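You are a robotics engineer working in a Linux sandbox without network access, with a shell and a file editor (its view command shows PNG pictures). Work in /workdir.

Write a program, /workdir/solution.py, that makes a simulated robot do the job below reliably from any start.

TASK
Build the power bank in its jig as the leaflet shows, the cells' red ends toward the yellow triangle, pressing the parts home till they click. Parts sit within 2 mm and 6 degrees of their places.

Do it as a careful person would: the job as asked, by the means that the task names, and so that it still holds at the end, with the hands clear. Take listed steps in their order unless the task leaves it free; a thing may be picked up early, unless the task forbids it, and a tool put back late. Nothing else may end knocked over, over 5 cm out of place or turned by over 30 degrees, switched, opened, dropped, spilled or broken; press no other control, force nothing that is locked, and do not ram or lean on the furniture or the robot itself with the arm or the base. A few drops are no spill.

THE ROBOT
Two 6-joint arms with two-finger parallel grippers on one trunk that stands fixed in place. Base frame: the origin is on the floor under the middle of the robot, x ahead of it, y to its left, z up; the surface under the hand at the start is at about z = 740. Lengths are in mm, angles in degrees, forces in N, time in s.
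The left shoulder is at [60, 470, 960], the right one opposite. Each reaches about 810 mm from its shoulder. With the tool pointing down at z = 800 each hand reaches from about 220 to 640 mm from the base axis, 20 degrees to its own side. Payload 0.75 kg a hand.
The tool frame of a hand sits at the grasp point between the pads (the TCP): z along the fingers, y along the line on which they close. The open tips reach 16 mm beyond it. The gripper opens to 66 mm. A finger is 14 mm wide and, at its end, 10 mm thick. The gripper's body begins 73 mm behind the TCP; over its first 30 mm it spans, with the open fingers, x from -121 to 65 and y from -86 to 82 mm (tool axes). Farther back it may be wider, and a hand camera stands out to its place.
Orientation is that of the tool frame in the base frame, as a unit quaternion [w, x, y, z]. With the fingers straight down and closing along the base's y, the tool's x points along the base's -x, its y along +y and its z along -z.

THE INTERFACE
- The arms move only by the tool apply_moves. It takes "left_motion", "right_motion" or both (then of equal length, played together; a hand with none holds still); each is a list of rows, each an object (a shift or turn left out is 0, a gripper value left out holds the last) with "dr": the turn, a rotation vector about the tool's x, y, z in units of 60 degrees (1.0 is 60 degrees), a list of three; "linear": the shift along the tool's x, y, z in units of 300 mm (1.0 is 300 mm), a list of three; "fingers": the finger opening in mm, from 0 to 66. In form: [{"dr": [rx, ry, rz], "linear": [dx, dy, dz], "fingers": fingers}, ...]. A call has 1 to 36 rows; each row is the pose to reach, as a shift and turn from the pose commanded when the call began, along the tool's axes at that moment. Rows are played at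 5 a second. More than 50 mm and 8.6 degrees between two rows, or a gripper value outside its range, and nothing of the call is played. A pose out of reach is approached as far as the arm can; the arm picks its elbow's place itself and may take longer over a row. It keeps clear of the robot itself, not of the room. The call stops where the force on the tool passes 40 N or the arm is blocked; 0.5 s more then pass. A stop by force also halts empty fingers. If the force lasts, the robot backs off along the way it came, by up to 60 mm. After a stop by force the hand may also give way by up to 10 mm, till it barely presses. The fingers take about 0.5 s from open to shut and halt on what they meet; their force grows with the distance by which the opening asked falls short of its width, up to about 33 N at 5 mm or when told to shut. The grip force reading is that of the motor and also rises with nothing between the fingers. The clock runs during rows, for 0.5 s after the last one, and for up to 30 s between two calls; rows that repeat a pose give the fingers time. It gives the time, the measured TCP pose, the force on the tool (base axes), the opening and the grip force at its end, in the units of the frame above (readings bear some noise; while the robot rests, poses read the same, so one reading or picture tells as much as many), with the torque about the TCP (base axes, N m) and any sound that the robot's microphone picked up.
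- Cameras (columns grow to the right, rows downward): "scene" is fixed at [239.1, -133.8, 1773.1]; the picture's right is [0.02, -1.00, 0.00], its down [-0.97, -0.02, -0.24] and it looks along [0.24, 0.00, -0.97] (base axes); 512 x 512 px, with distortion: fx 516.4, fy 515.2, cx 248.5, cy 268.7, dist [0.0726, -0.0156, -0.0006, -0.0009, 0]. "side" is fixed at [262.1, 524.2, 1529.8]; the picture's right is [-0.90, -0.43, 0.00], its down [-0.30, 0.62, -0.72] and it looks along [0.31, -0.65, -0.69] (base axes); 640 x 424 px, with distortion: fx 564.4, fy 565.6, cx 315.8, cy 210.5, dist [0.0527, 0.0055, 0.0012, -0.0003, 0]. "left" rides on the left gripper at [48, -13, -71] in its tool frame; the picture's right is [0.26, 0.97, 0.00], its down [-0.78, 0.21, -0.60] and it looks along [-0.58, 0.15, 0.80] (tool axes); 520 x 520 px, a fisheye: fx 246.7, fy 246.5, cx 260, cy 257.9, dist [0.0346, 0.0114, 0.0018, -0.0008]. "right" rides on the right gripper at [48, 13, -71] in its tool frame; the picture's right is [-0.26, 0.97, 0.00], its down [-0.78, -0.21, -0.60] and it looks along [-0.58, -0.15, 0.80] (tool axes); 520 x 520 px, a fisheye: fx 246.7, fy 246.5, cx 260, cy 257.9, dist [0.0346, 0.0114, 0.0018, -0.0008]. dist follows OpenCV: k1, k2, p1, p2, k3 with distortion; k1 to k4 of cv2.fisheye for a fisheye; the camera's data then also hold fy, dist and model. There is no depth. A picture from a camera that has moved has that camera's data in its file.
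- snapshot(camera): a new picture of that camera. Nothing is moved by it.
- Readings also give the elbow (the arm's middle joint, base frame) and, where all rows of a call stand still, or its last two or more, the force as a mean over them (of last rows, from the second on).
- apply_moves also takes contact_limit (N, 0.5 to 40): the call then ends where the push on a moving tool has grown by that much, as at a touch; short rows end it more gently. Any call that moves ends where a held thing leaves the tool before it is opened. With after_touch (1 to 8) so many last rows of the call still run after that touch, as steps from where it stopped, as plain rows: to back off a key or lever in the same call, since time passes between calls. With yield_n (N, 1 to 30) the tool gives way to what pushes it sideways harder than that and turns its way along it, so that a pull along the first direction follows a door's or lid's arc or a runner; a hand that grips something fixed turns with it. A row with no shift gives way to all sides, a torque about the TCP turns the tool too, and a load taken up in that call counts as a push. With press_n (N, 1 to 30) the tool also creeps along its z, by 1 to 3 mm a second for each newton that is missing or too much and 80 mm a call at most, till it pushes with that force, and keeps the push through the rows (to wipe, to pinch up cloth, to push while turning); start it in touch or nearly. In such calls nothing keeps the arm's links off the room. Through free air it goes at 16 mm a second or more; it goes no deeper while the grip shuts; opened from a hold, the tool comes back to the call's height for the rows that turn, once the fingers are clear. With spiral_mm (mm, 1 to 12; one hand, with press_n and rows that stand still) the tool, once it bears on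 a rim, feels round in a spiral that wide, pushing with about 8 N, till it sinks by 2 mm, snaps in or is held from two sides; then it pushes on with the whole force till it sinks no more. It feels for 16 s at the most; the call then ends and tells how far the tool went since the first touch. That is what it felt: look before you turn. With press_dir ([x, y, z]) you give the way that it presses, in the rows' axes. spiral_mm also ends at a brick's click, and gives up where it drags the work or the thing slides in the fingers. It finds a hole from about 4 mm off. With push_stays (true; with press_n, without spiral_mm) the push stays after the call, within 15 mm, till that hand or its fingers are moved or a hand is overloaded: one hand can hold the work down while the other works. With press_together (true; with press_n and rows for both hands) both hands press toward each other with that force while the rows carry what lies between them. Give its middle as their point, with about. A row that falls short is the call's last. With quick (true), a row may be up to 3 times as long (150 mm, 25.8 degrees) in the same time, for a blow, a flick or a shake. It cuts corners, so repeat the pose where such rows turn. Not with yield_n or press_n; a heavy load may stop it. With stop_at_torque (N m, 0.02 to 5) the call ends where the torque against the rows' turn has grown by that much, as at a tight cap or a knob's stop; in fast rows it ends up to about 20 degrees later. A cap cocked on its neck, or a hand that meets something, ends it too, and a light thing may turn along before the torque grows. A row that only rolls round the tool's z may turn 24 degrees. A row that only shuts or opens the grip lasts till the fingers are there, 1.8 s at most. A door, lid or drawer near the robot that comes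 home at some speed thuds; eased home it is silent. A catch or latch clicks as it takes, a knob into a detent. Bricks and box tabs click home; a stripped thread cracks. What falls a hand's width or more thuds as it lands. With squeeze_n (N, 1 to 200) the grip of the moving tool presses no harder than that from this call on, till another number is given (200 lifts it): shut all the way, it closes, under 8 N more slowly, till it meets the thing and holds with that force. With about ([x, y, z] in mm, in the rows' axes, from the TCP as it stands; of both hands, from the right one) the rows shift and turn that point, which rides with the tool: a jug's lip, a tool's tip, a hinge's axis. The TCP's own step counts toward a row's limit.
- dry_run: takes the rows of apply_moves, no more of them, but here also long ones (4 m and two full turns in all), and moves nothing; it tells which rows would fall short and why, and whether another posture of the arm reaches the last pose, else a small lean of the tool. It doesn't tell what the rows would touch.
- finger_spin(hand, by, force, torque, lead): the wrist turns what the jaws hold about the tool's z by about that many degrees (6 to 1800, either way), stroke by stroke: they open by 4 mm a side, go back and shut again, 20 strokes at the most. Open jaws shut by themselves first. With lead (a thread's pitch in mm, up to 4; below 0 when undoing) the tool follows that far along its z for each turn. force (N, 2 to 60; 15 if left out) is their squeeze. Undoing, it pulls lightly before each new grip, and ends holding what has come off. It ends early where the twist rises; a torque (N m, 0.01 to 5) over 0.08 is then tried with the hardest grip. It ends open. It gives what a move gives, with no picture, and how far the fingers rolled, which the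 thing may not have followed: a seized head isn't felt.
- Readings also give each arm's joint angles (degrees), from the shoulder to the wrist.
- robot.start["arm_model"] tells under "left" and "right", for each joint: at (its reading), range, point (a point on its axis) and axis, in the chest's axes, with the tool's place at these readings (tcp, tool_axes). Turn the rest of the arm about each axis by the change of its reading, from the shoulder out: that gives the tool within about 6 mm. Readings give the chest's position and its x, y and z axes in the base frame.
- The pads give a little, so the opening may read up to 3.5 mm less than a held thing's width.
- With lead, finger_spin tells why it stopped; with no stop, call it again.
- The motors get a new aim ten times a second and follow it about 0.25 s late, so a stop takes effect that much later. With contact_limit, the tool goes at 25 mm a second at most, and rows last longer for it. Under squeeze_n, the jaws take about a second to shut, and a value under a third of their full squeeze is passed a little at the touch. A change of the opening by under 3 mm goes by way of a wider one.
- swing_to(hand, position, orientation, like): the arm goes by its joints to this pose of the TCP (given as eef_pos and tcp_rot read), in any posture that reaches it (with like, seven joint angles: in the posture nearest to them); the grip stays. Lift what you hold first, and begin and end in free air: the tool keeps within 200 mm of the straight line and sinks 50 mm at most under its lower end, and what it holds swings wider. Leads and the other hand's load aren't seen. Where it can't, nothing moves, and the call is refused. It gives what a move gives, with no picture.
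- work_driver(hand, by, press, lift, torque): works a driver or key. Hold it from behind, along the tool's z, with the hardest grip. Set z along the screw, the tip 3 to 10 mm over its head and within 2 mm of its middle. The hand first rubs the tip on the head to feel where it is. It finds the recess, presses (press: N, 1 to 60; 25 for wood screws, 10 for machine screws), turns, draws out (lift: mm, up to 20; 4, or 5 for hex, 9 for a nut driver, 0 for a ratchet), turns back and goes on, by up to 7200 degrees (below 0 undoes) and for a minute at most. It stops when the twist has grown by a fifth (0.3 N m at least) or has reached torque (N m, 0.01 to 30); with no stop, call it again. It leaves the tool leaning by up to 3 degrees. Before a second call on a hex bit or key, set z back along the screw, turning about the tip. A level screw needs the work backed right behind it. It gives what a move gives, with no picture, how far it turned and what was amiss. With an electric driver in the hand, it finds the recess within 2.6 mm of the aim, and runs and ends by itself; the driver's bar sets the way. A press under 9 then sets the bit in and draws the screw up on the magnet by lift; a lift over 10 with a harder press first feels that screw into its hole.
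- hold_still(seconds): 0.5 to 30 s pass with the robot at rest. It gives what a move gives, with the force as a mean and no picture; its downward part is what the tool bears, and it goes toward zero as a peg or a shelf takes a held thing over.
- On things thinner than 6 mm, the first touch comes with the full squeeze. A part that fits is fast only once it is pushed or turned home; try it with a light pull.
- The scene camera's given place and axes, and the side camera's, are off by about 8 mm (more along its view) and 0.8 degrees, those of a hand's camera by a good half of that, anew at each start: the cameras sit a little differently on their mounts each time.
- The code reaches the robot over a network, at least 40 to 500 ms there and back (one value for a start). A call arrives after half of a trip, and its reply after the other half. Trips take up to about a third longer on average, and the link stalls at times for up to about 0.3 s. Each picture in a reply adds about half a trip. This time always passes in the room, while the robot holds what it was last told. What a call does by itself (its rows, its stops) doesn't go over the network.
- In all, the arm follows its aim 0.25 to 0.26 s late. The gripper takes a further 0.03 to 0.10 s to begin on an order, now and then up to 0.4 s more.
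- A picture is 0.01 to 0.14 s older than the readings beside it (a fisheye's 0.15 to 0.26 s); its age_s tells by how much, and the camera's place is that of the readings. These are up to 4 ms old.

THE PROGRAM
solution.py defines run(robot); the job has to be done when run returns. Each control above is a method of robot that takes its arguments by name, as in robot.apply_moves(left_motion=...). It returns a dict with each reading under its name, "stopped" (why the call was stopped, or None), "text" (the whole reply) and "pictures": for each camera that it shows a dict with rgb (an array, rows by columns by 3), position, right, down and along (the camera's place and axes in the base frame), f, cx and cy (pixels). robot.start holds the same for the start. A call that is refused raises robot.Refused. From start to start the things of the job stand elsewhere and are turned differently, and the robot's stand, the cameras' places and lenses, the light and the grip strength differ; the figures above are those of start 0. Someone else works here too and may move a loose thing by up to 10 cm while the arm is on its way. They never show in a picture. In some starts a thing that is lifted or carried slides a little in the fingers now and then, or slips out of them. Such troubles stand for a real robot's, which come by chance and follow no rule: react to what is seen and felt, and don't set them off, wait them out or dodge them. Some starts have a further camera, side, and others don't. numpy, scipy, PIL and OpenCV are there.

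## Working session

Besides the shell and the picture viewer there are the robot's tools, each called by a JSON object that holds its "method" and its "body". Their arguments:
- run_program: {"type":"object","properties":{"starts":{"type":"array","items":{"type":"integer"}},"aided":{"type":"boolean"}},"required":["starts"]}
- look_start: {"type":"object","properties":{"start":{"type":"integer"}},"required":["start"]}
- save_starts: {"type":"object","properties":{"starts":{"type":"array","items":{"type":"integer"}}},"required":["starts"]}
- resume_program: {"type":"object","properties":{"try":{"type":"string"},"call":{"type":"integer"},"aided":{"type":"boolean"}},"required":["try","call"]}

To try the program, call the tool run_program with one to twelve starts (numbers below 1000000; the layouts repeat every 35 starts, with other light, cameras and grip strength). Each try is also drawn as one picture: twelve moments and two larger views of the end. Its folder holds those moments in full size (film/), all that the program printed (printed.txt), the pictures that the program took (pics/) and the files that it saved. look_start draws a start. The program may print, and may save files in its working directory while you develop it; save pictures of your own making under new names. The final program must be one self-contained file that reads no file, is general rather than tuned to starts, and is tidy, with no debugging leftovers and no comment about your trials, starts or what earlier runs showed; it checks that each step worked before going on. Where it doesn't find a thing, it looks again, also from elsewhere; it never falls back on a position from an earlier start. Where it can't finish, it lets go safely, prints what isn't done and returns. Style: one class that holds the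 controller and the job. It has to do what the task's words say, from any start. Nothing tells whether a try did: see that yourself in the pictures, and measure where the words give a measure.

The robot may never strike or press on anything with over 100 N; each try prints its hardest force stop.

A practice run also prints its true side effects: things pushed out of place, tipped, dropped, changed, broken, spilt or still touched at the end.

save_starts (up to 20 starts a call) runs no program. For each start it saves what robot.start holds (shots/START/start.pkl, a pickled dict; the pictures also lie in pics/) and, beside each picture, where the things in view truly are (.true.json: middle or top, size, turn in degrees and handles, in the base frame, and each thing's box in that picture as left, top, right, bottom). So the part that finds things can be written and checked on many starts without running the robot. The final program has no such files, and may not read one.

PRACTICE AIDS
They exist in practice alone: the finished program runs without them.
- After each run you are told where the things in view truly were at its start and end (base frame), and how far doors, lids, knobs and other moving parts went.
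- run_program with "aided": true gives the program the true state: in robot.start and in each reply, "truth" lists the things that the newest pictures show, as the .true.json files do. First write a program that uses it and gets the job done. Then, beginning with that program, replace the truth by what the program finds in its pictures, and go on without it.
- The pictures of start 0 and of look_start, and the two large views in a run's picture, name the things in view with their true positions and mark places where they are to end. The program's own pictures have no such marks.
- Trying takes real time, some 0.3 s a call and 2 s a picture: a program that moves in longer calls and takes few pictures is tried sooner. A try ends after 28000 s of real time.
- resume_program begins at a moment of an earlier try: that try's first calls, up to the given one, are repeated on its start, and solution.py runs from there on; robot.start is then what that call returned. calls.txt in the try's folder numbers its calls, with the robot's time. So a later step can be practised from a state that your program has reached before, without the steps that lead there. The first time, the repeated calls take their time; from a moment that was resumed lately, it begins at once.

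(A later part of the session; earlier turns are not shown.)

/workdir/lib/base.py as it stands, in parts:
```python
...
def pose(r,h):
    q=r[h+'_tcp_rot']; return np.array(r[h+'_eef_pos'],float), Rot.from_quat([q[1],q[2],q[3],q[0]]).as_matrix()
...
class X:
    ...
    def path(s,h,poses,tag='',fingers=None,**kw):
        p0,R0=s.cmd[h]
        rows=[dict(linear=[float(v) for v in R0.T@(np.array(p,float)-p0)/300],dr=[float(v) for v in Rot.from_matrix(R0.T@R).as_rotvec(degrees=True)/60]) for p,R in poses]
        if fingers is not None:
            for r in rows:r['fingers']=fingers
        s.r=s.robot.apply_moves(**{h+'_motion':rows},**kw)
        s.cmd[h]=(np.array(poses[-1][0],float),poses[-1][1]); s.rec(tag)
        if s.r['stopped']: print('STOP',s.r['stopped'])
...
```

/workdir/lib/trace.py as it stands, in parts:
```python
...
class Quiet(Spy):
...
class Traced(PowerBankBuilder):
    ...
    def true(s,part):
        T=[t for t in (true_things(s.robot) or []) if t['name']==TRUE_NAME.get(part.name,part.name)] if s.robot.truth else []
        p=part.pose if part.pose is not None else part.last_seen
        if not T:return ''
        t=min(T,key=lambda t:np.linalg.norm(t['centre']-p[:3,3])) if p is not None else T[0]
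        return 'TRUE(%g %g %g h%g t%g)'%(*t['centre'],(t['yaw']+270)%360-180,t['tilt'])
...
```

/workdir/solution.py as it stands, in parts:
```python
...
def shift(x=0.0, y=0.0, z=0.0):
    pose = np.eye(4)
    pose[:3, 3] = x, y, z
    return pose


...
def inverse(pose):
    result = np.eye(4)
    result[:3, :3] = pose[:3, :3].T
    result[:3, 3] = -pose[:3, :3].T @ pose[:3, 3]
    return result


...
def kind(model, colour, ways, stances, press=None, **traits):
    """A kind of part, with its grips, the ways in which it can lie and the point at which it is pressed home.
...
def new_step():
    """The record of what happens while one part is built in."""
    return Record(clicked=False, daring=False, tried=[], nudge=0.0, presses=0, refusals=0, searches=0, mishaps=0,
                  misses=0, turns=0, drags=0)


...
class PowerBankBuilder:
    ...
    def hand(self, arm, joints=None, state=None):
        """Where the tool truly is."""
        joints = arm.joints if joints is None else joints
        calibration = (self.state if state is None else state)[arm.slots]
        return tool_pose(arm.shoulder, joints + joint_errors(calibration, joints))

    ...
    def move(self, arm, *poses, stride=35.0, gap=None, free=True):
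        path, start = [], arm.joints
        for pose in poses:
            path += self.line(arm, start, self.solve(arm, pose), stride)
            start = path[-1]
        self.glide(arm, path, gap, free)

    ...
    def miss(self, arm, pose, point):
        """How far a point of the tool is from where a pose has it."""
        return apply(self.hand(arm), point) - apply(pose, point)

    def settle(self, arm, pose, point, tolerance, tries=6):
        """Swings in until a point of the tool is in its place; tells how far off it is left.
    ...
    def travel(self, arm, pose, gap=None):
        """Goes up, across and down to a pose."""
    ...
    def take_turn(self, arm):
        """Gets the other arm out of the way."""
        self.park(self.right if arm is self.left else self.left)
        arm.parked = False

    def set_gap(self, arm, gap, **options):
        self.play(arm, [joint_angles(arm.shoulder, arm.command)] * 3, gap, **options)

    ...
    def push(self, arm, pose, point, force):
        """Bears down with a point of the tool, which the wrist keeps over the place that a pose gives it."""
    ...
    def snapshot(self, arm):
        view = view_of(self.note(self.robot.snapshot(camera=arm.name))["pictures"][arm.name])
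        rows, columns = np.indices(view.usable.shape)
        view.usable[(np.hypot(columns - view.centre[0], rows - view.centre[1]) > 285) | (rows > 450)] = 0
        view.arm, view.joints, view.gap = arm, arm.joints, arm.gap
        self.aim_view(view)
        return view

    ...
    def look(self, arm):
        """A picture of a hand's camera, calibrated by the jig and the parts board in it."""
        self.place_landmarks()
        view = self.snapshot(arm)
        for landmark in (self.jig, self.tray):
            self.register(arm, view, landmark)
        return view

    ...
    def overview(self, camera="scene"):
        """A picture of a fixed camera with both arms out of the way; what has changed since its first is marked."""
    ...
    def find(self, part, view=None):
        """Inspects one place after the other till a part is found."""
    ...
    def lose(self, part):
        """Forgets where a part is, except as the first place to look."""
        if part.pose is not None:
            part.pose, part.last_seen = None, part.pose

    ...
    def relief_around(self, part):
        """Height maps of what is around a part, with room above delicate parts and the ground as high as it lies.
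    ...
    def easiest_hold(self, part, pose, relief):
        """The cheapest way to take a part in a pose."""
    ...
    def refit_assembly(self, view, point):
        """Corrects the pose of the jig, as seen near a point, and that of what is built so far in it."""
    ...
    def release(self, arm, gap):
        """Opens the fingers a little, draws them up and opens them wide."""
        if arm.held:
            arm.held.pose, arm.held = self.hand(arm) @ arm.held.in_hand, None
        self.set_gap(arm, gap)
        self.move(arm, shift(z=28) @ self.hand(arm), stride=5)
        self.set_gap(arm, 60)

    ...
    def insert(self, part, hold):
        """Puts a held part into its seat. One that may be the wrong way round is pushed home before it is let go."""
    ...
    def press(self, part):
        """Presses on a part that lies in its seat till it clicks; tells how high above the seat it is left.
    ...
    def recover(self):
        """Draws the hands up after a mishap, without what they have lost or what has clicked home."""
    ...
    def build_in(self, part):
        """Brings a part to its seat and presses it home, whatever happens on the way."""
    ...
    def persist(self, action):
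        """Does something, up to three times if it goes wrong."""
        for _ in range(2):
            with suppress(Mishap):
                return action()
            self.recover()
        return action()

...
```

```bash
cd /workdir; sed -n 225,275p runs/038_start7/log.txt | cut -c1-150 | grep -v asm; echo; sed -n 168,200p runs/038_start13/log.txt | cut -c1-150| grep -v asm; cat lib/chaos.py | head -50; cat sol_trace.py
```

```text
 478  1279   settle 3 [ 0.53 -0.4  -0.06]
 480  1283   push left 2.1666666666666665 [ 0.35 -0.14  1.75] [-1.7  2.   5.5]
 481  1285   push left 4.333333333333333 [-0.21  1.52  1.16] [-4.1  8.6  8.3]
 482  1287   push left 6.5 [-0.04  1.4   0.76] [-1.4  2.4 10.8]
      [483]  snap
 483  1288   push left 8.666666666666666 [ 0.61 -0.64 -0.05] [ 0.6 -3.3 14.5]
 484  1291  pressed button -0.1 clicked TRUE(295 88 777 h144 t0)
 484  1291 DONE button TRUE(295 88 777 h144 t0) clicks 7
 484  1291 INJECT pop
 487  1299   settle 2 [ 0.35 -0.42  0.22]
 489  1303   push left 3.75 [-0.06 -0.13  0.73] [-2.2  4.6  8.4]
 490  1305   push left 7.5 [-0.21 -0.04  0.53] [ 1.5 -4.4 12.5]
      [491]  pop
 491  1307   push left 11.25 [-0.22  0.02 -0.17] [ 1.9 -3.6 15.9]
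 492  1309  pressed button -0.2  TRUE(295 88 777 h143 t0)
 492  1309 MEND 1
 492  1309  lift button
 500  1336   settle 5 [ 0.4  -0.19  0.34]
 511  1363   settle 2 [-0.32  0.69 -0.05]
 513  1367   push left 2.6666666666666665 [-0.2  -0.2   0.45] [ 2.4 -4.8  7.4]
 514  1369   push left 5.333333333333333 [-0.44  0.24 -0.44] [-2.6  3.9  7.9]
 515  1370   push left 8.0 [-0.45  0.34 -0.64] [-2.4  2.3 14.6]
 516  1372   push left 10.666666666666666 [ 0.08 -0.35 -0.85] [ 3.2 -7.5 19.3]
 517  1374   push left 13.333333333333332 [-0.06 -0.13 -0.85] [ 0.  -0.9 17.2]
 518  1376   push left 16.0 [-0.07 -0.18 -0.95] [ 5.2 -9.6 23.8]
 519  1378  pressed indicator -1.0  TRUE(295 107 774 h0 t0)
 523  1390   settle 3 [-0.69 -0.2   0.99]
 525  1394   push left 2.1666666666666665 [-1.06  0.34 -0.4 ] [ 1.9 -3.   4.7]
 526  1396   push left 4.333333333333333 [-0.67  0.19 -1.4 ] [ 0.2 -1.6  8.2]
 527  1398   push left 6.5 [-0.62 -0.63 -2.02] [ 2.8 -7.1 13.7]
 528  1400   push left 8.666666666666666 [-0.37 -0.63 -2.32] [  6.  -11.3  17.1]
 529  1401   push left 10.833333333333332 [-0.47 -0.43 -2.22] [ 2.3 -4.1 16.6]
 530  1403   push left 13.0 [-0.32 -0.48 -2.22] [ 5.2 -8.6 14.3]
 531  1406  pressed button -2.2  TRUE(296 87 777 h144 t0)
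 531  1406  lift indicator
 531  1406 RECOVER the indicator cannot be taken in its seat
 533  1408  lift button
 536  1418   settle 1 [-0.28  0.24  0.36]
 547  1443   settle 2 [-0.32  0.14 -0.21]
 549  1447   push left 2.6666666666666665 [-0.3  -0.33  0.5 ] [ 0.9 -2.8  6.3]
 550  1449   push left 5.333333333333333 [-0.45  0.41 -0.49] [-2.   4.4  7.8]
 551  1451   push left 8.0 [-0.23  0.28 -0.89] [ 3.3 -4.9 13.5]
 552  1453   push left 10.666666666666666 [-0.02  0.06 -0.99] [ 2.  -4.  18.7]
 553  1454   push left 13.333333333333332 [-0.01 -0.34 -1.  ] [ 0.3 -1.9 19.6]
 554  1456   push left 16.0 [ 0.16 -0.61 -1.11] [  6.7 -12.4  23.3]
 555  1458  pressed indicator -1.1  TRUE(296 106 774 h0 t0)
 558  1468   settle 2 [-0.4   0.09 -1.16]
 560  1472   push left 2.1666666666666665 [-0.48 -0.15 -1.13] [ 2.2 -3.2  7.7]
 561  1473   push left 4.333333333333333 [-0.44  0.18 -1.42] [ 0.4 -0.1  9.7]

 350  1025   held 0.79 263 gap 19.4 [ 0.08  0.03 -0.2  -0.04 -0.18  0.04]  (295.3 54.1 783.5 h-1.0 up1.00) TRUE(295 57 783 h0 t0) #65
      [352]  snap, pop
 352  1034   settle 2 [-0.09 -0.41 -0.59]
 352  1034   release (295.2 53.8 779.1 h-1.2 up1.00) seat (295.0 54.1 774.9 h-1.0 up1.00) gap 19.4 [-10.6 -27.2   1.5]
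 355  1039 DONE indicator TRUE(295 57 776 h0 t0) clicks 5
 355  1039 MEND 1
 355  1039  lift indicator
 363  1069   settle 3 [-0.4  -0.3   0.11]
 374  1097   settle 1 [-0.56  0.05 -0.19]
 376  1101   push left 2.6666666666666665 [-0.28  0.57 -0.01] [-0.5  1.   6.4]
 377  1103   push left 5.333333333333333 [-0.28  0.77 -0.23] [-1.8  1.4  9.9]
 378  1105   push left 8.0 [-0.28  0.54 -0.45] [ 0.3 -0.1 13.9]
 379  1107   push left 10.666666666666666 [-0.1   0.31 -0.56] [ 6.2 -8.8 18.5]
 380  1109   push left 13.333333333333332 [-0.2   0.51 -0.56] [ 6.  -8.8 20.3]
 381  1111   push left 16.0 [ 0.05  0.58 -0.75] [  7.8 -12.1  22.7]
 382  1113  pressed indicator -0.8  TRUE(295 57 774 h-1 t0)
 382  1113  lift indicator
 387  1128   settle 2 [-0.4   0.24  0.02]
 396  1152   settle 1 [-0.48 -0.12 -0.13]
 398  1156   push left 2.6666666666666665 [ 0.09 -0.28  1.04] [ 0.7 -1.8  5.8]
 399  1158   push left 5.333333333333333 [-0.14  0.12 -0.07] [ 3.9 -9.2 10.6]
 400  1160   push left 8.0 [ 0.08 -0.11 -0.25] [ 3.8 -7.9 16.2]
 401  1162   push left 10.666666666666666 [ 0.06 -0.22 -0.25] [ 5.3 -9.9 18.5]
 402  1164   push left 13.333333333333332 [ 0.09 -0.15 -0.22] [ 0.1  0.2 18.9]
 403  1166   push left 16.0 [ 0.18 -0.29 -0.4 ] [  6.  -10.   23.7]
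 404  1168  pressed indicator -0.4  TRUE(295 58 774 h-1 t0)
 404  1168 MENDED given_up 1
 404  1168 STEP 7 button cpu 180 mem 227
 404  1168  plan button left w9 g0.0 take 7.1 lean 32 gap 25 leave 7.1 lean 32 rise 0.0 (array([268., -12., 748.]), 0, 'up1.0') 4.2s
 406  1177   refit button 0.82 47 [-1.3   0.58 -0.07 -0.   -0.01  0.66] (548.8 19.5 747.4 h157.6 up1.00) TRUE(551 25 747 h-114 t0) #66
# practice only: every part is dropped once on its way, to exercise the recovery
from lib.trace import *
Quiet.cap=7000
class Chaos(Traced):
    dropped=();rng=None;share=1
    def pick(s,part,hold):
        r=super().pick(part,hold)
        if s.rng is None:s.rng=np.random.default_rng(int(abs(s.jig.pose[0,3])*1000));s.dropped=[]
        if not any(p is part for p in s.dropped) and not s.needs_mending():
            s.dropped.append(part)
            if part.name=='cell' and s.rng.random()<0.5:return r
            arm=hold.arm;here=s.hand(arm);seat=s.seat_of(part)
            for _ in range(30):
                t=s.rng.uniform(0.1,1);c=t*(seat-part.pose)[:2,3]+s.rng.normal(0,8,2)
                dy=(heading(seat)-heading(part.pose)+180)%360-180
                goal=shift(*c)@spun(here,np.clip(dy*t,-60,60)+s.rng.normal(0,10));goal[2,3]=CRUISE
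                if np.isfinite(s.strain(arm,goal)):break
            else:return r
            goal[2,3]=s.carrying_height(arm,goal)
            s.move(arm,*s.crossing(arm,goal,goal[2,3]),stride=20)
            s.log('CHAOS drop',part.name,'t%.2f'%t,pose_txt(s.hand(arm)@part.in_hand))
            s.set_gap(arm,min(arm.gap+8,66));part.pose=s.hand(arm)@part.in_hand;s.lose(part);part.doubtful=part.model is BUTTON;arm.held=None
            raise Mishap('chaos')
        return r
    def build_in(s,part):
        t=s.robot.clock
        try:super().build_in(part)
        except Mishap as e:
            s.log('FAILED',e)
            if part is s.parts[0]:raise
            for a in s.arms:
                if a.held:s.put_aside(a)
            s.given_up+=bool(part.kind.press);part.pose=part.pose if part.pose is not None else shift(700,400,745)
import sys,os; sys.path.insert(0,'/workdir')
from lib.trace import *
def run(robot): go(robot)
```

```bash
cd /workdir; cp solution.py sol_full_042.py
for f in runs/03[89]_start*/log.txt; do awk -v f=$f '/STEP 7/{a=$2} /STEP 5/{b=$2} /STEP 1 /{c=$2} /DONE button/{print $2-a, a-b, c, f}' $f; done | sort -n | head -12
cat > sol_pop.py <<'EOF'
import sys,os; sys.path.insert(0,'/workdir')
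from lib.trace import *
Quiet.cap=1350
class X(Traced):
    def lift_high(s,part,height):
        hold=s.easiest_hold(part,part.pose,s.relief_around(part))
        arm,touch,grip=hold.arm,hold.grip.touch,inverse(part.pose)@hold.pose@hold.grip.pose
        s.take_turn(arm);s.travel(arm,shift(z=14)@part.pose@grip,hold.gap)
        s.refit_assembly(s.look(arm),part.pose[:3,3])
        s.settle(arm,shift(z=-1)@part.pose@grip,touch,0.6)
        s.set_gap(arm,0,squeeze_n=15);tool=s.hand(arm)
        s.move(arm,shift(z=height+1)@tool,stride=0.8,free=False)
        s.snapshot(arm);s.log(' LIFTED',height,s.miss(arm,tool,touch),arm.gap,[s.true(p) for p in s.parts[5:8]])
        s.move(arm,shift(z=1)@tool,stride=0.8,free=False)
        s.log(' LOWERED',s.miss(arm,tool,touch),arm.force)
        s.release(arm,hold.gap);s.snapshot(arm);s.log(' LET GO',[s.true(p) for p in s.parts[5:8]])
    def load_button(s,y,force):
        b=s.parts[7];k=b.kind;keep=k.press,k.force;k.press,k.force=(0,y,7.5),force;s.step=new_step();n=s.clicks
        def bear(arm,pose,point,most):
            for f in np.arange(4,most+0.1,2):
                if s.clicks==n:s.push(arm,pose,point,f)
        s.bear_down=bear;s.log('LOAD',y)
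        s.press(b);del s.bear_down;k.press,k.force=keep
        return s.clicks<n
    def run(s):
        s.persist(s.prepare);view=s.overview();P=s.parts
        for i in (0,5,6,7):s.lose(P[i]);s.find(P[i],view)
        P[7].kind.press=(0,3.0,7.5)
        for i in (0,5,6,7):s.build_in(P[i]);P[i].done=True
        heights=[5,10,20]
        while heights:
            for y in (3.0,1.5,-1,-3):
                if s.loose>0 or s.load_button(y,18):break
            s.log('POPPED',s.loose)
            if s.loose<=0:return
            for h in heights:
                s.step=new_step()
                try:
                    s.lift_high(P[7],h)
                    if s.loose>0:s.press(P[6])
                except Mishap:s.recover()
                s.log('REMEDY',h,'loose',s.loose)
                if s.loose<=0:break
            else:return
def run(robot): go(robot,X)
EOF
cp sol_pop.py solution.py; ./py -c "import ast;ast.parse(open('solution.py').read())"; grep -n "def true_things" -A8 lib/dev.py
```

```text
77 178 463 runs/038_start8/log.txt
79 148 519 runs/039_start32/log.txt
91 203 589 runs/039_start14/log.txt
92 176 508 runs/038_start17/log.txt
93 165 500 runs/039_start30/log.txt
94 268 472 runs/038_start13/log.txt
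101 191 535 runs/039_start29/log.txt
105 209 502 runs/038_start10/log.txt
105 227 446 runs/038_start7/log.txt
130 316 474 runs/039_start28/log.txt
145 183 484 runs/038_start18/log.txt
148 166 538 runs/039_start20/log.txt
31:def true_things(robot):
32-    t=robot.truth;return t['things'] if isinstance(t,dict) else t
33-TRUE_NAME={'cell':'lithium cell','indicator':'charge indicator','button':'power button','window':'indicator window'}
34-def shot_things(s):
35-    import json
36-    th={}
37-    for f in glob.glob(f'/workdir/shots/{s%35}/pics/*.true.json'):
38-        for t in json.load(open(f))['things']: th[(t['name'],tuple(t['centre']))]=t
39-    return list(th.values())
```

{"method": "run_program", "body": {"starts": [8,32,14,17,30,13], "aided": true}}

```text
start 8: the program ran to its end; ended at 785 s after 311 calls; force stops 0; side effects: none; picture: runs/043_start8/film.png
truly, at the start (base frame, mm): lower shell middle [328.0, 93.0, 760.0], turned -90.0 degrees; upper shell middle [328.0, 13.0, 759.0], turned -90.0 degrees; lithium cell middle [602.0, -175.0, 749.0], turned -15.0 degrees; lithium cell middle [412.0, -220.0, 749.0], turned 116.0 degrees; lithium cell middle [307.0, -152.0, 754.0], turned -83.0 degrees; lithium cell middle [479.0, -179.0, 752.0], turned -23.0 degrees; charge board middle [480.0, 93.0, 755.0], turned -90.0 degrees; charge indicator middle [480.0, 35.0, 758.0], turned -90.0 degrees; power button middle [518.0, 51.0, 752.0], turned -104.0 degrees; indicator window middle [480.0, -55.0, 755.0], turned -90.0 degrees; port panel middle [560.0, -187.0, 749.0], turned 110.0 degrees; torch panel middle [251.0, -47.0, 754.0], turned 24.0 degrees; power bank jig middle [365.0, 200.0, 753.0], turned -90.0 degrees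; power bank parts board middle [380.0, -15.0, 751.0], turned -90.0 degrees; replacement screen middle [305.0, -283.0, 754.0], turned -90.0 degrees; pressure plate middle [465.0, -283.0, 757.0], turned -90.0 degrees
truly, at the end (base frame, mm): lower shell middle [365.0, 200.0, 767.0], turned -90.0 degrees; upper shell middle [328.0, 13.0, 759.0], turned -90.0 degrees; lithium cell middle [602.0, -175.0, 749.0], turned -15.0 degrees; lithium cell middle [412.0, -220.0, 749.0], turned 116.0 degrees; lithium cell middle [307.0, -152.0, 754.0], turned -83.0 degrees; lithium cell middle [479.0, -179.0, 752.0], turned -24.0 degrees; charge board middle [296.0, 200.0, 770.0], turned -90.0 degrees; charge indicator middle [296.0, 207.0, 774.0], turned -91.0 degrees; power button middle [296.0, 188.0, 777.0], turned -114.0 degrees; indicator window middle [480.0, -55.0, 755.0], turned -90.0 degrees; port panel middle [560.0, -187.0, 749.0], turned 110.0 degrees; torch panel middle [251.0, -47.0, 754.0], turned 24.0 degrees; power bank jig middle [365.0, 200.0, 753.0], turned -90.0 degrees; clamp bar middle [301.0, -692.0, 758.0], turned -90.0 degrees; bed pad middle [305.0, -467.0, 755.0], turned -90.0 degrees; clamp bar middle [301.0, -748.0, 758.0], turned -90.0 degrees

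start 32: the program ran to its end; ended at 661 s after 265 calls; force stops 0; side effects: none; picture: runs/043_start32/film.png
truly, at the start (base frame, mm): lower shell middle [328.0, 93.0, 760.0], turned -90.0 degrees; upper shell middle [328.0, 13.0, 759.0], turned -90.0 degrees; lithium cell middle [601.0, -185.0, 749.0], turned 158.0 degrees; lithium cell middle [447.0, -162.0, 753.0], turned -14.0 degrees; lithium cell middle [481.0, -87.0, 754.0], turned -89.0 degrees; lithium cell middle [443.0, -46.0, 754.0], turned -172.0 degrees; charge board middle [480.0, 93.0, 755.0], turned -90.0 degrees; charge indicator middle [480.0, 35.0, 758.0], turned -90.0 degrees; power button middle [305.0, -69.0, 752.0], turned -169.0 degrees; indicator window middle [480.0, -55.0, 755.0], turned -90.0 degrees; port panel middle [543.0, 24.0, 752.0], turned 157.0 degrees; torch panel middle [541.0, -163.0, 749.0], turned -4.0 degrees; power bank jig middle [365.0, 200.0, 753.0], turned -90.0 degrees; power bank parts board middle [380.0, -15.0, 751.0], turned -90.0 degrees; pressure plate middle [465.0, -283.0, 757.0], turned -90.0 degrees; replacement screen middle [305.0, -283.0, 754.0], turned -90.0 degrees
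truly, at the end (base frame, mm): lower shell middle [365.0, 200.0, 767.0], turned -90.0 degrees; upper shell middle [328.0, 13.0, 759.0], turned -90.0 degrees; lithium cell middle [601.0, -185.0, 749.0], turned 158.0 degrees; lithium cell middle [447.0, -162.0, 753.0], turned -14.0 degrees; lithium cell middle [481.0, -87.0, 754.0], turned -89.0 degrees; lithium cell middle [443.0, -46.0, 754.0], turned -172.0 degrees; charge board middle [296.0, 201.0, 770.0], turned -90.0 degrees; charge indicator middle [296.0, 208.0, 774.0], turned -90.0 degrees; power button middle [297.0, 189.0, 778.0], turned 103.0 degrees; indicator window middle [480.0, -55.0, 755.0], turned -90.0 degrees; port panel middle [543.0, 24.0, 752.0], turned 156.0 degrees; torch panel middle [541.0, -163.0, 749.0], turned -4.0 degrees; power bank jig middle [365.0, 200.0, 753.0], turned -90.0 degrees; clamp bar middle [301.0, -692.0, 758.0], turned -90.0 degrees; bed pad middle [305.0, -467.0, 755.0], turned -90.0 degrees; clamp bar middle [301.0, -748.0, 758.0], turned -90.0 degrees

start 14: the program ran to its end; ended at 892 s after 310 calls; force stops 0; side effects: none; picture: runs/043_start14/film.png
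truly, at the start (base frame, mm): lower shell middle [328.0, 93.0, 760.0], turned -90.0 degrees; upper shell middle [328.0, 13.0, 759.0], turned -90.0 degrees; lithium cell middle [274.0, -61.0, 754.0], turned -90.0 degrees; lithium cell middle [613.0, -158.0, 749.0], turned 18.0 degrees; lithium cell middle [516.0, 10.0, 754.0], turned -1.0 degrees; lithium cell middle [403.0, -161.0, 753.0], turned -15.0 degrees; charge board middle [480.0, 93.0, 755.0], turned -90.0 degrees; charge indicator middle [480.0, 35.0, 758.0], turned -90.0 degrees; power button middle [580.0, 18.0, 747.0], turned -176.0 degrees; indicator window middle [480.0, -55.0, 755.0], turned -90.0 degrees; port panel middle [549.0, -140.0, 752.0], turned -19.0 degrees; torch panel middle [287.0, -167.0, 752.0], turned 64.0 degrees; pressure plate middle [465.0, -283.0, 757.0], turned -90.0 degrees; replacement screen middle [305.0, -283.0, 754.0], turned -90.0 degrees; power bank parts board middle [380.0, -15.0, 751.0], turned -90.0 degrees; power bank jig middle [365.0, 200.0, 753.0], turned -90.0 degrees
truly, at the end (base frame, mm): lower shell middle [365.0, 200.0, 767.0], turned -90.0 degrees; upper shell middle [328.0, 13.0, 759.0], turned -90.0 degrees; lithium cell middle [274.0, -61.0, 754.0], turned -90.0 degrees; lithium cell middle [613.0, -158.0, 749.0], turned 18.0 degrees; lithium cell middle [516.0, 10.0, 754.0], turned -1.0 degrees; lithium cell middle [403.0, -161.0, 753.0], turned -15.0 degrees; charge board middle [295.0, 201.0, 770.0], turned -90.0 degrees; charge indicator middle [295.0, 208.0, 774.0], turned -90.0 degrees; power button middle [295.0, 189.0, 777.0], turned 137.0 degrees; indicator window middle [480.0, -55.0, 755.0], turned -90.0 degrees; port panel middle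 [549.0, -140.0, 752.0], turned -19.0 degrees; torch panel middle [287.0, -167.0, 752.0], turned 64.0 degrees; power bank jig middle [365.0, 200.0, 753.0], turned -90.0 degrees; clamp bar middle [301.0, -692.0, 758.0], turned -90.0 degrees; bed pad middle [305.0, -467.0, 755.0], turned -90.0 degrees; clamp bar middle [301.0, -748.0, 758.0], turned -90.0 degrees

start 17: the program ran to its end; ended at 773 s after 269 calls; force stops 0; side effects: none; picture: runs/043_start17/film.png
truly, at the start (base frame, mm): lower shell middle [378.0, -107.0, 760.0], turned -90.0 degrees; upper shell middle [378.0, -187.0, 759.0], turned -90.0 degrees; lithium cell middle [356.0, -254.0, 754.0], turned 169.0 degrees; lithium cell middle [320.0, -225.0, 754.0], turned -102.0 degrees; lithium cell middle [646.0, -396.0, 749.0], turned -128.0 degrees; lithium cell middle [422.0, -321.0, 754.0], turned -90.0 degrees; charge board middle [530.0, -107.0, 755.0], turned -90.0 degrees; charge indicator middle [530.0, -165.0, 758.0], turned -90.0 degrees; power button middle [529.0, -406.0, 747.0], turned -167.0 degrees; indicator window middle [530.0, -255.0, 755.0], turned -90.0 degrees; port panel middle [361.0, -411.0, 749.0], turned -165.0 degrees; torch panel middle [451.0, -369.0, 752.0], turned 107.0 degrees; power bank jig middle [415.0, 0.0, 753.0], turned -90.0 degrees; pressure plate middle [515.0, -483.0, 757.0], turned -90.0 degrees; replacement screen middle [355.0, -483.0, 754.0], turned -90.0 degrees; phone board middle [435.0, -575.0, 746.0], turned -90.0 degrees
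truly, at the end (base frame, mm): lower shell middle [415.0, 0.0, 767.0], turned -90.0 degrees; upper shell middle [378.0, -187.0, 759.0], turned -90.0 degrees; lithium cell middle [356.0, -254.0, 754.0], turned 169.0 degrees; lithium cell middle [320.0, -225.0, 754.0], turned -104.0 degrees; lithium cell middle [646.0, -396.0, 749.0], turned -128.0 degrees; lithium cell middle [422.0, -321.0, 754.0], turned -90.0 degrees; charge board middle [345.0, 0.0, 770.0], turned -90.0 degrees; charge indicator middle [345.0, 7.0, 774.0], turned -90.0 degrees; power button middle [345.0, -12.0, 777.0], turned -100.0 degrees; indicator window middle [530.0, -255.0, 755.0], turned -90.0 degrees; port panel middle [361.0, -411.0, 749.0], turned -165.0 degrees; torch panel middle [451.0, -369.0, 752.0], turned 107.0 degrees; power bank jig middle [415.0, 0.0, 753.0], turned -90.0 degrees; purple phone middle [355.0, -575.0, 757.0], turned -90.0 degrees; bed pad middle [355.0, -667.0, 755.0], turned -90.0 degrees; replacement screen middle [355.0, -483.0, 754.0], turned -90.0 degrees

start 30: the program ran to its end; ended at 782 s after 300 calls; force stops 0; side effects: none; picture: runs/043_start30/film.png
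truly, at the start (base frame, mm): lower shell middle [328.0, -57.0, 760.0], turned -90.0 degrees; upper shell middle [328.0, -137.0, 759.0], turned -90.0 degrees; lithium cell middle [311.0, -228.0, 754.0], turned 11.0 degrees; lithium cell middle [275.0, -304.0, 754.0], turned 105.0 degrees; lithium cell middle [522.0, -168.0, 754.0], turned 159.0 degrees; lithium cell middle [372.0, -271.0, 754.0], turned -90.0 degrees; charge board middle [480.0, -57.0, 755.0], turned -90.0 degrees; charge indicator middle [480.0, -115.0, 758.0], turned -90.0 degrees; power button middle [359.0, -336.0, 747.0], turned -150.0 degrees; indicator window middle [480.0, -205.0, 755.0], turned -90.0 degrees; port panel middle [711.0, -212.0, 749.0], turned -146.0 degrees; torch panel middle [552.0, -354.0, 749.0], turned 63.0 degrees; pressure plate middle [465.0, -433.0, 757.0], turned -90.0 degrees; replacement screen middle [305.0, -433.0, 754.0], turned -90.0 degrees; phone board middle [385.0, -525.0, 746.0], turned -90.0 degrees; foam pad middle [465.0, -525.0, 755.0], turned -90.0 degrees
truly, at the end (base frame, mm): lower shell middle [365.0, 50.0, 767.0], turned -90.0 degrees; upper shell middle [328.0, -137.0, 759.0], turned -90.0 degrees; lithium cell middle [311.0, -228.0, 754.0], turned 11.0 degrees; lithium cell middle [275.0, -304.0, 754.0], turned 105.0 degrees; lithium cell middle [522.0, -168.0, 754.0], turned 159.0 degrees; lithium cell middle [372.0, -271.0, 754.0], turned -90.0 degrees; charge board middle [295.0, 51.0, 770.0], turned -90.0 degrees; charge indicator middle [295.0, 58.0, 774.0], turned -90.0 degrees; power button middle [295.0, 39.0, 777.0], turned 29.0 degrees; indicator window middle [480.0, -205.0, 755.0], turned -90.0 degrees; port panel middle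 [711.0, -212.0, 749.0], turned -146.0 degrees; torch panel middle [552.0, -354.0, 749.0], turned 63.0 degrees; power bank jig middle [365.0, 50.0, 753.0], turned -90.0 degrees; bed pad middle [305.0, -617.0, 755.0], turned -90.0 degrees; purple phone middle [305.0, -525.0, 757.0], turned -90.0 degrees; end stop middle [430.0, -619.0, 760.0], turned -90.0 degrees

start 13: the program ran to its end; ended at 762 s after 283 calls; force stops 0; side effects: none; picture: runs/043_start13/film.png
truly, at the start (base frame, mm): lower shell middle [328.0, -57.0, 760.0], turned -90.0 degrees; upper shell middle [328.0, -137.0, 759.0], turned -90.0 degrees; lithium cell middle [340.0, -343.0, 749.0], turned 61.0 degrees; lithium cell middle [598.0, -137.0, 749.0], turned -137.0 degrees; lithium cell middle [417.0, -212.0, 754.0], turned 142.0 degrees; lithium cell middle [501.0, -341.0, 749.0], turned -100.0 degrees; charge board middle [480.0, -57.0, 755.0], turned -90.0 degrees; charge indicator middle [480.0, -115.0, 758.0], turned -90.0 degrees; power button middle [551.0, 25.0, 747.0], turned 156.0 degrees; indicator window middle [480.0, -205.0, 755.0], turned -90.0 degrees; port panel middle [519.0, -100.0, 754.0], turned 93.0 degrees; torch panel middle [695.0, -322.0, 749.0], turned -74.0 degrees; power bank jig middle [365.0, 50.0, 753.0], turned -90.0 degrees; pressure plate middle [465.0, -433.0, 757.0], turned -90.0 degrees; power bank parts board middle [380.0, -165.0, 751.0], turned -90.0 degrees; replacement screen middle [305.0, -433.0, 754.0], turned -90.0 degrees
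truly, at the end (base frame, mm): lower shell middle [365.0, 50.0, 767.0], turned -90.0 degrees; upper shell middle [328.0, -137.0, 759.0], turned -90.0 degrees; lithium cell middle [340.0, -343.0, 749.0], turned 61.0 degrees; lithium cell middle [598.0, -137.0, 749.0], turned -137.0 degrees; lithium cell middle [417.0, -212.0, 754.0], turned 142.0 degrees; lithium cell middle [501.0, -341.0, 749.0], turned -100.0 degrees; charge board middle [296.0, 50.0, 771.0], turned -90.0 degrees; charge indicator middle [296.0, 57.0, 775.0], turned -90.0 degrees; power button middle [296.0, 38.0, 778.0], turned 156.0 degrees; indicator window middle [480.0, -205.0, 755.0], turned -90.0 degrees; port panel middle [519.0, -100.0, 754.0], turned 93.0 degrees; torch panel middle [695.0, -322.0, 749.0], turned -74.0 degrees; power bank jig middle [365.0, 50.0, 753.0], turned -90.0 degrees; bed pad middle [305.0, -617.0, 755.0], turned -90.0 degrees; purple phone middle [305.0, -525.0, 757.0], turned -90.0 degrees; end stop middle [430.0, -619.0, 760.0], turned -90.0 degrees
```

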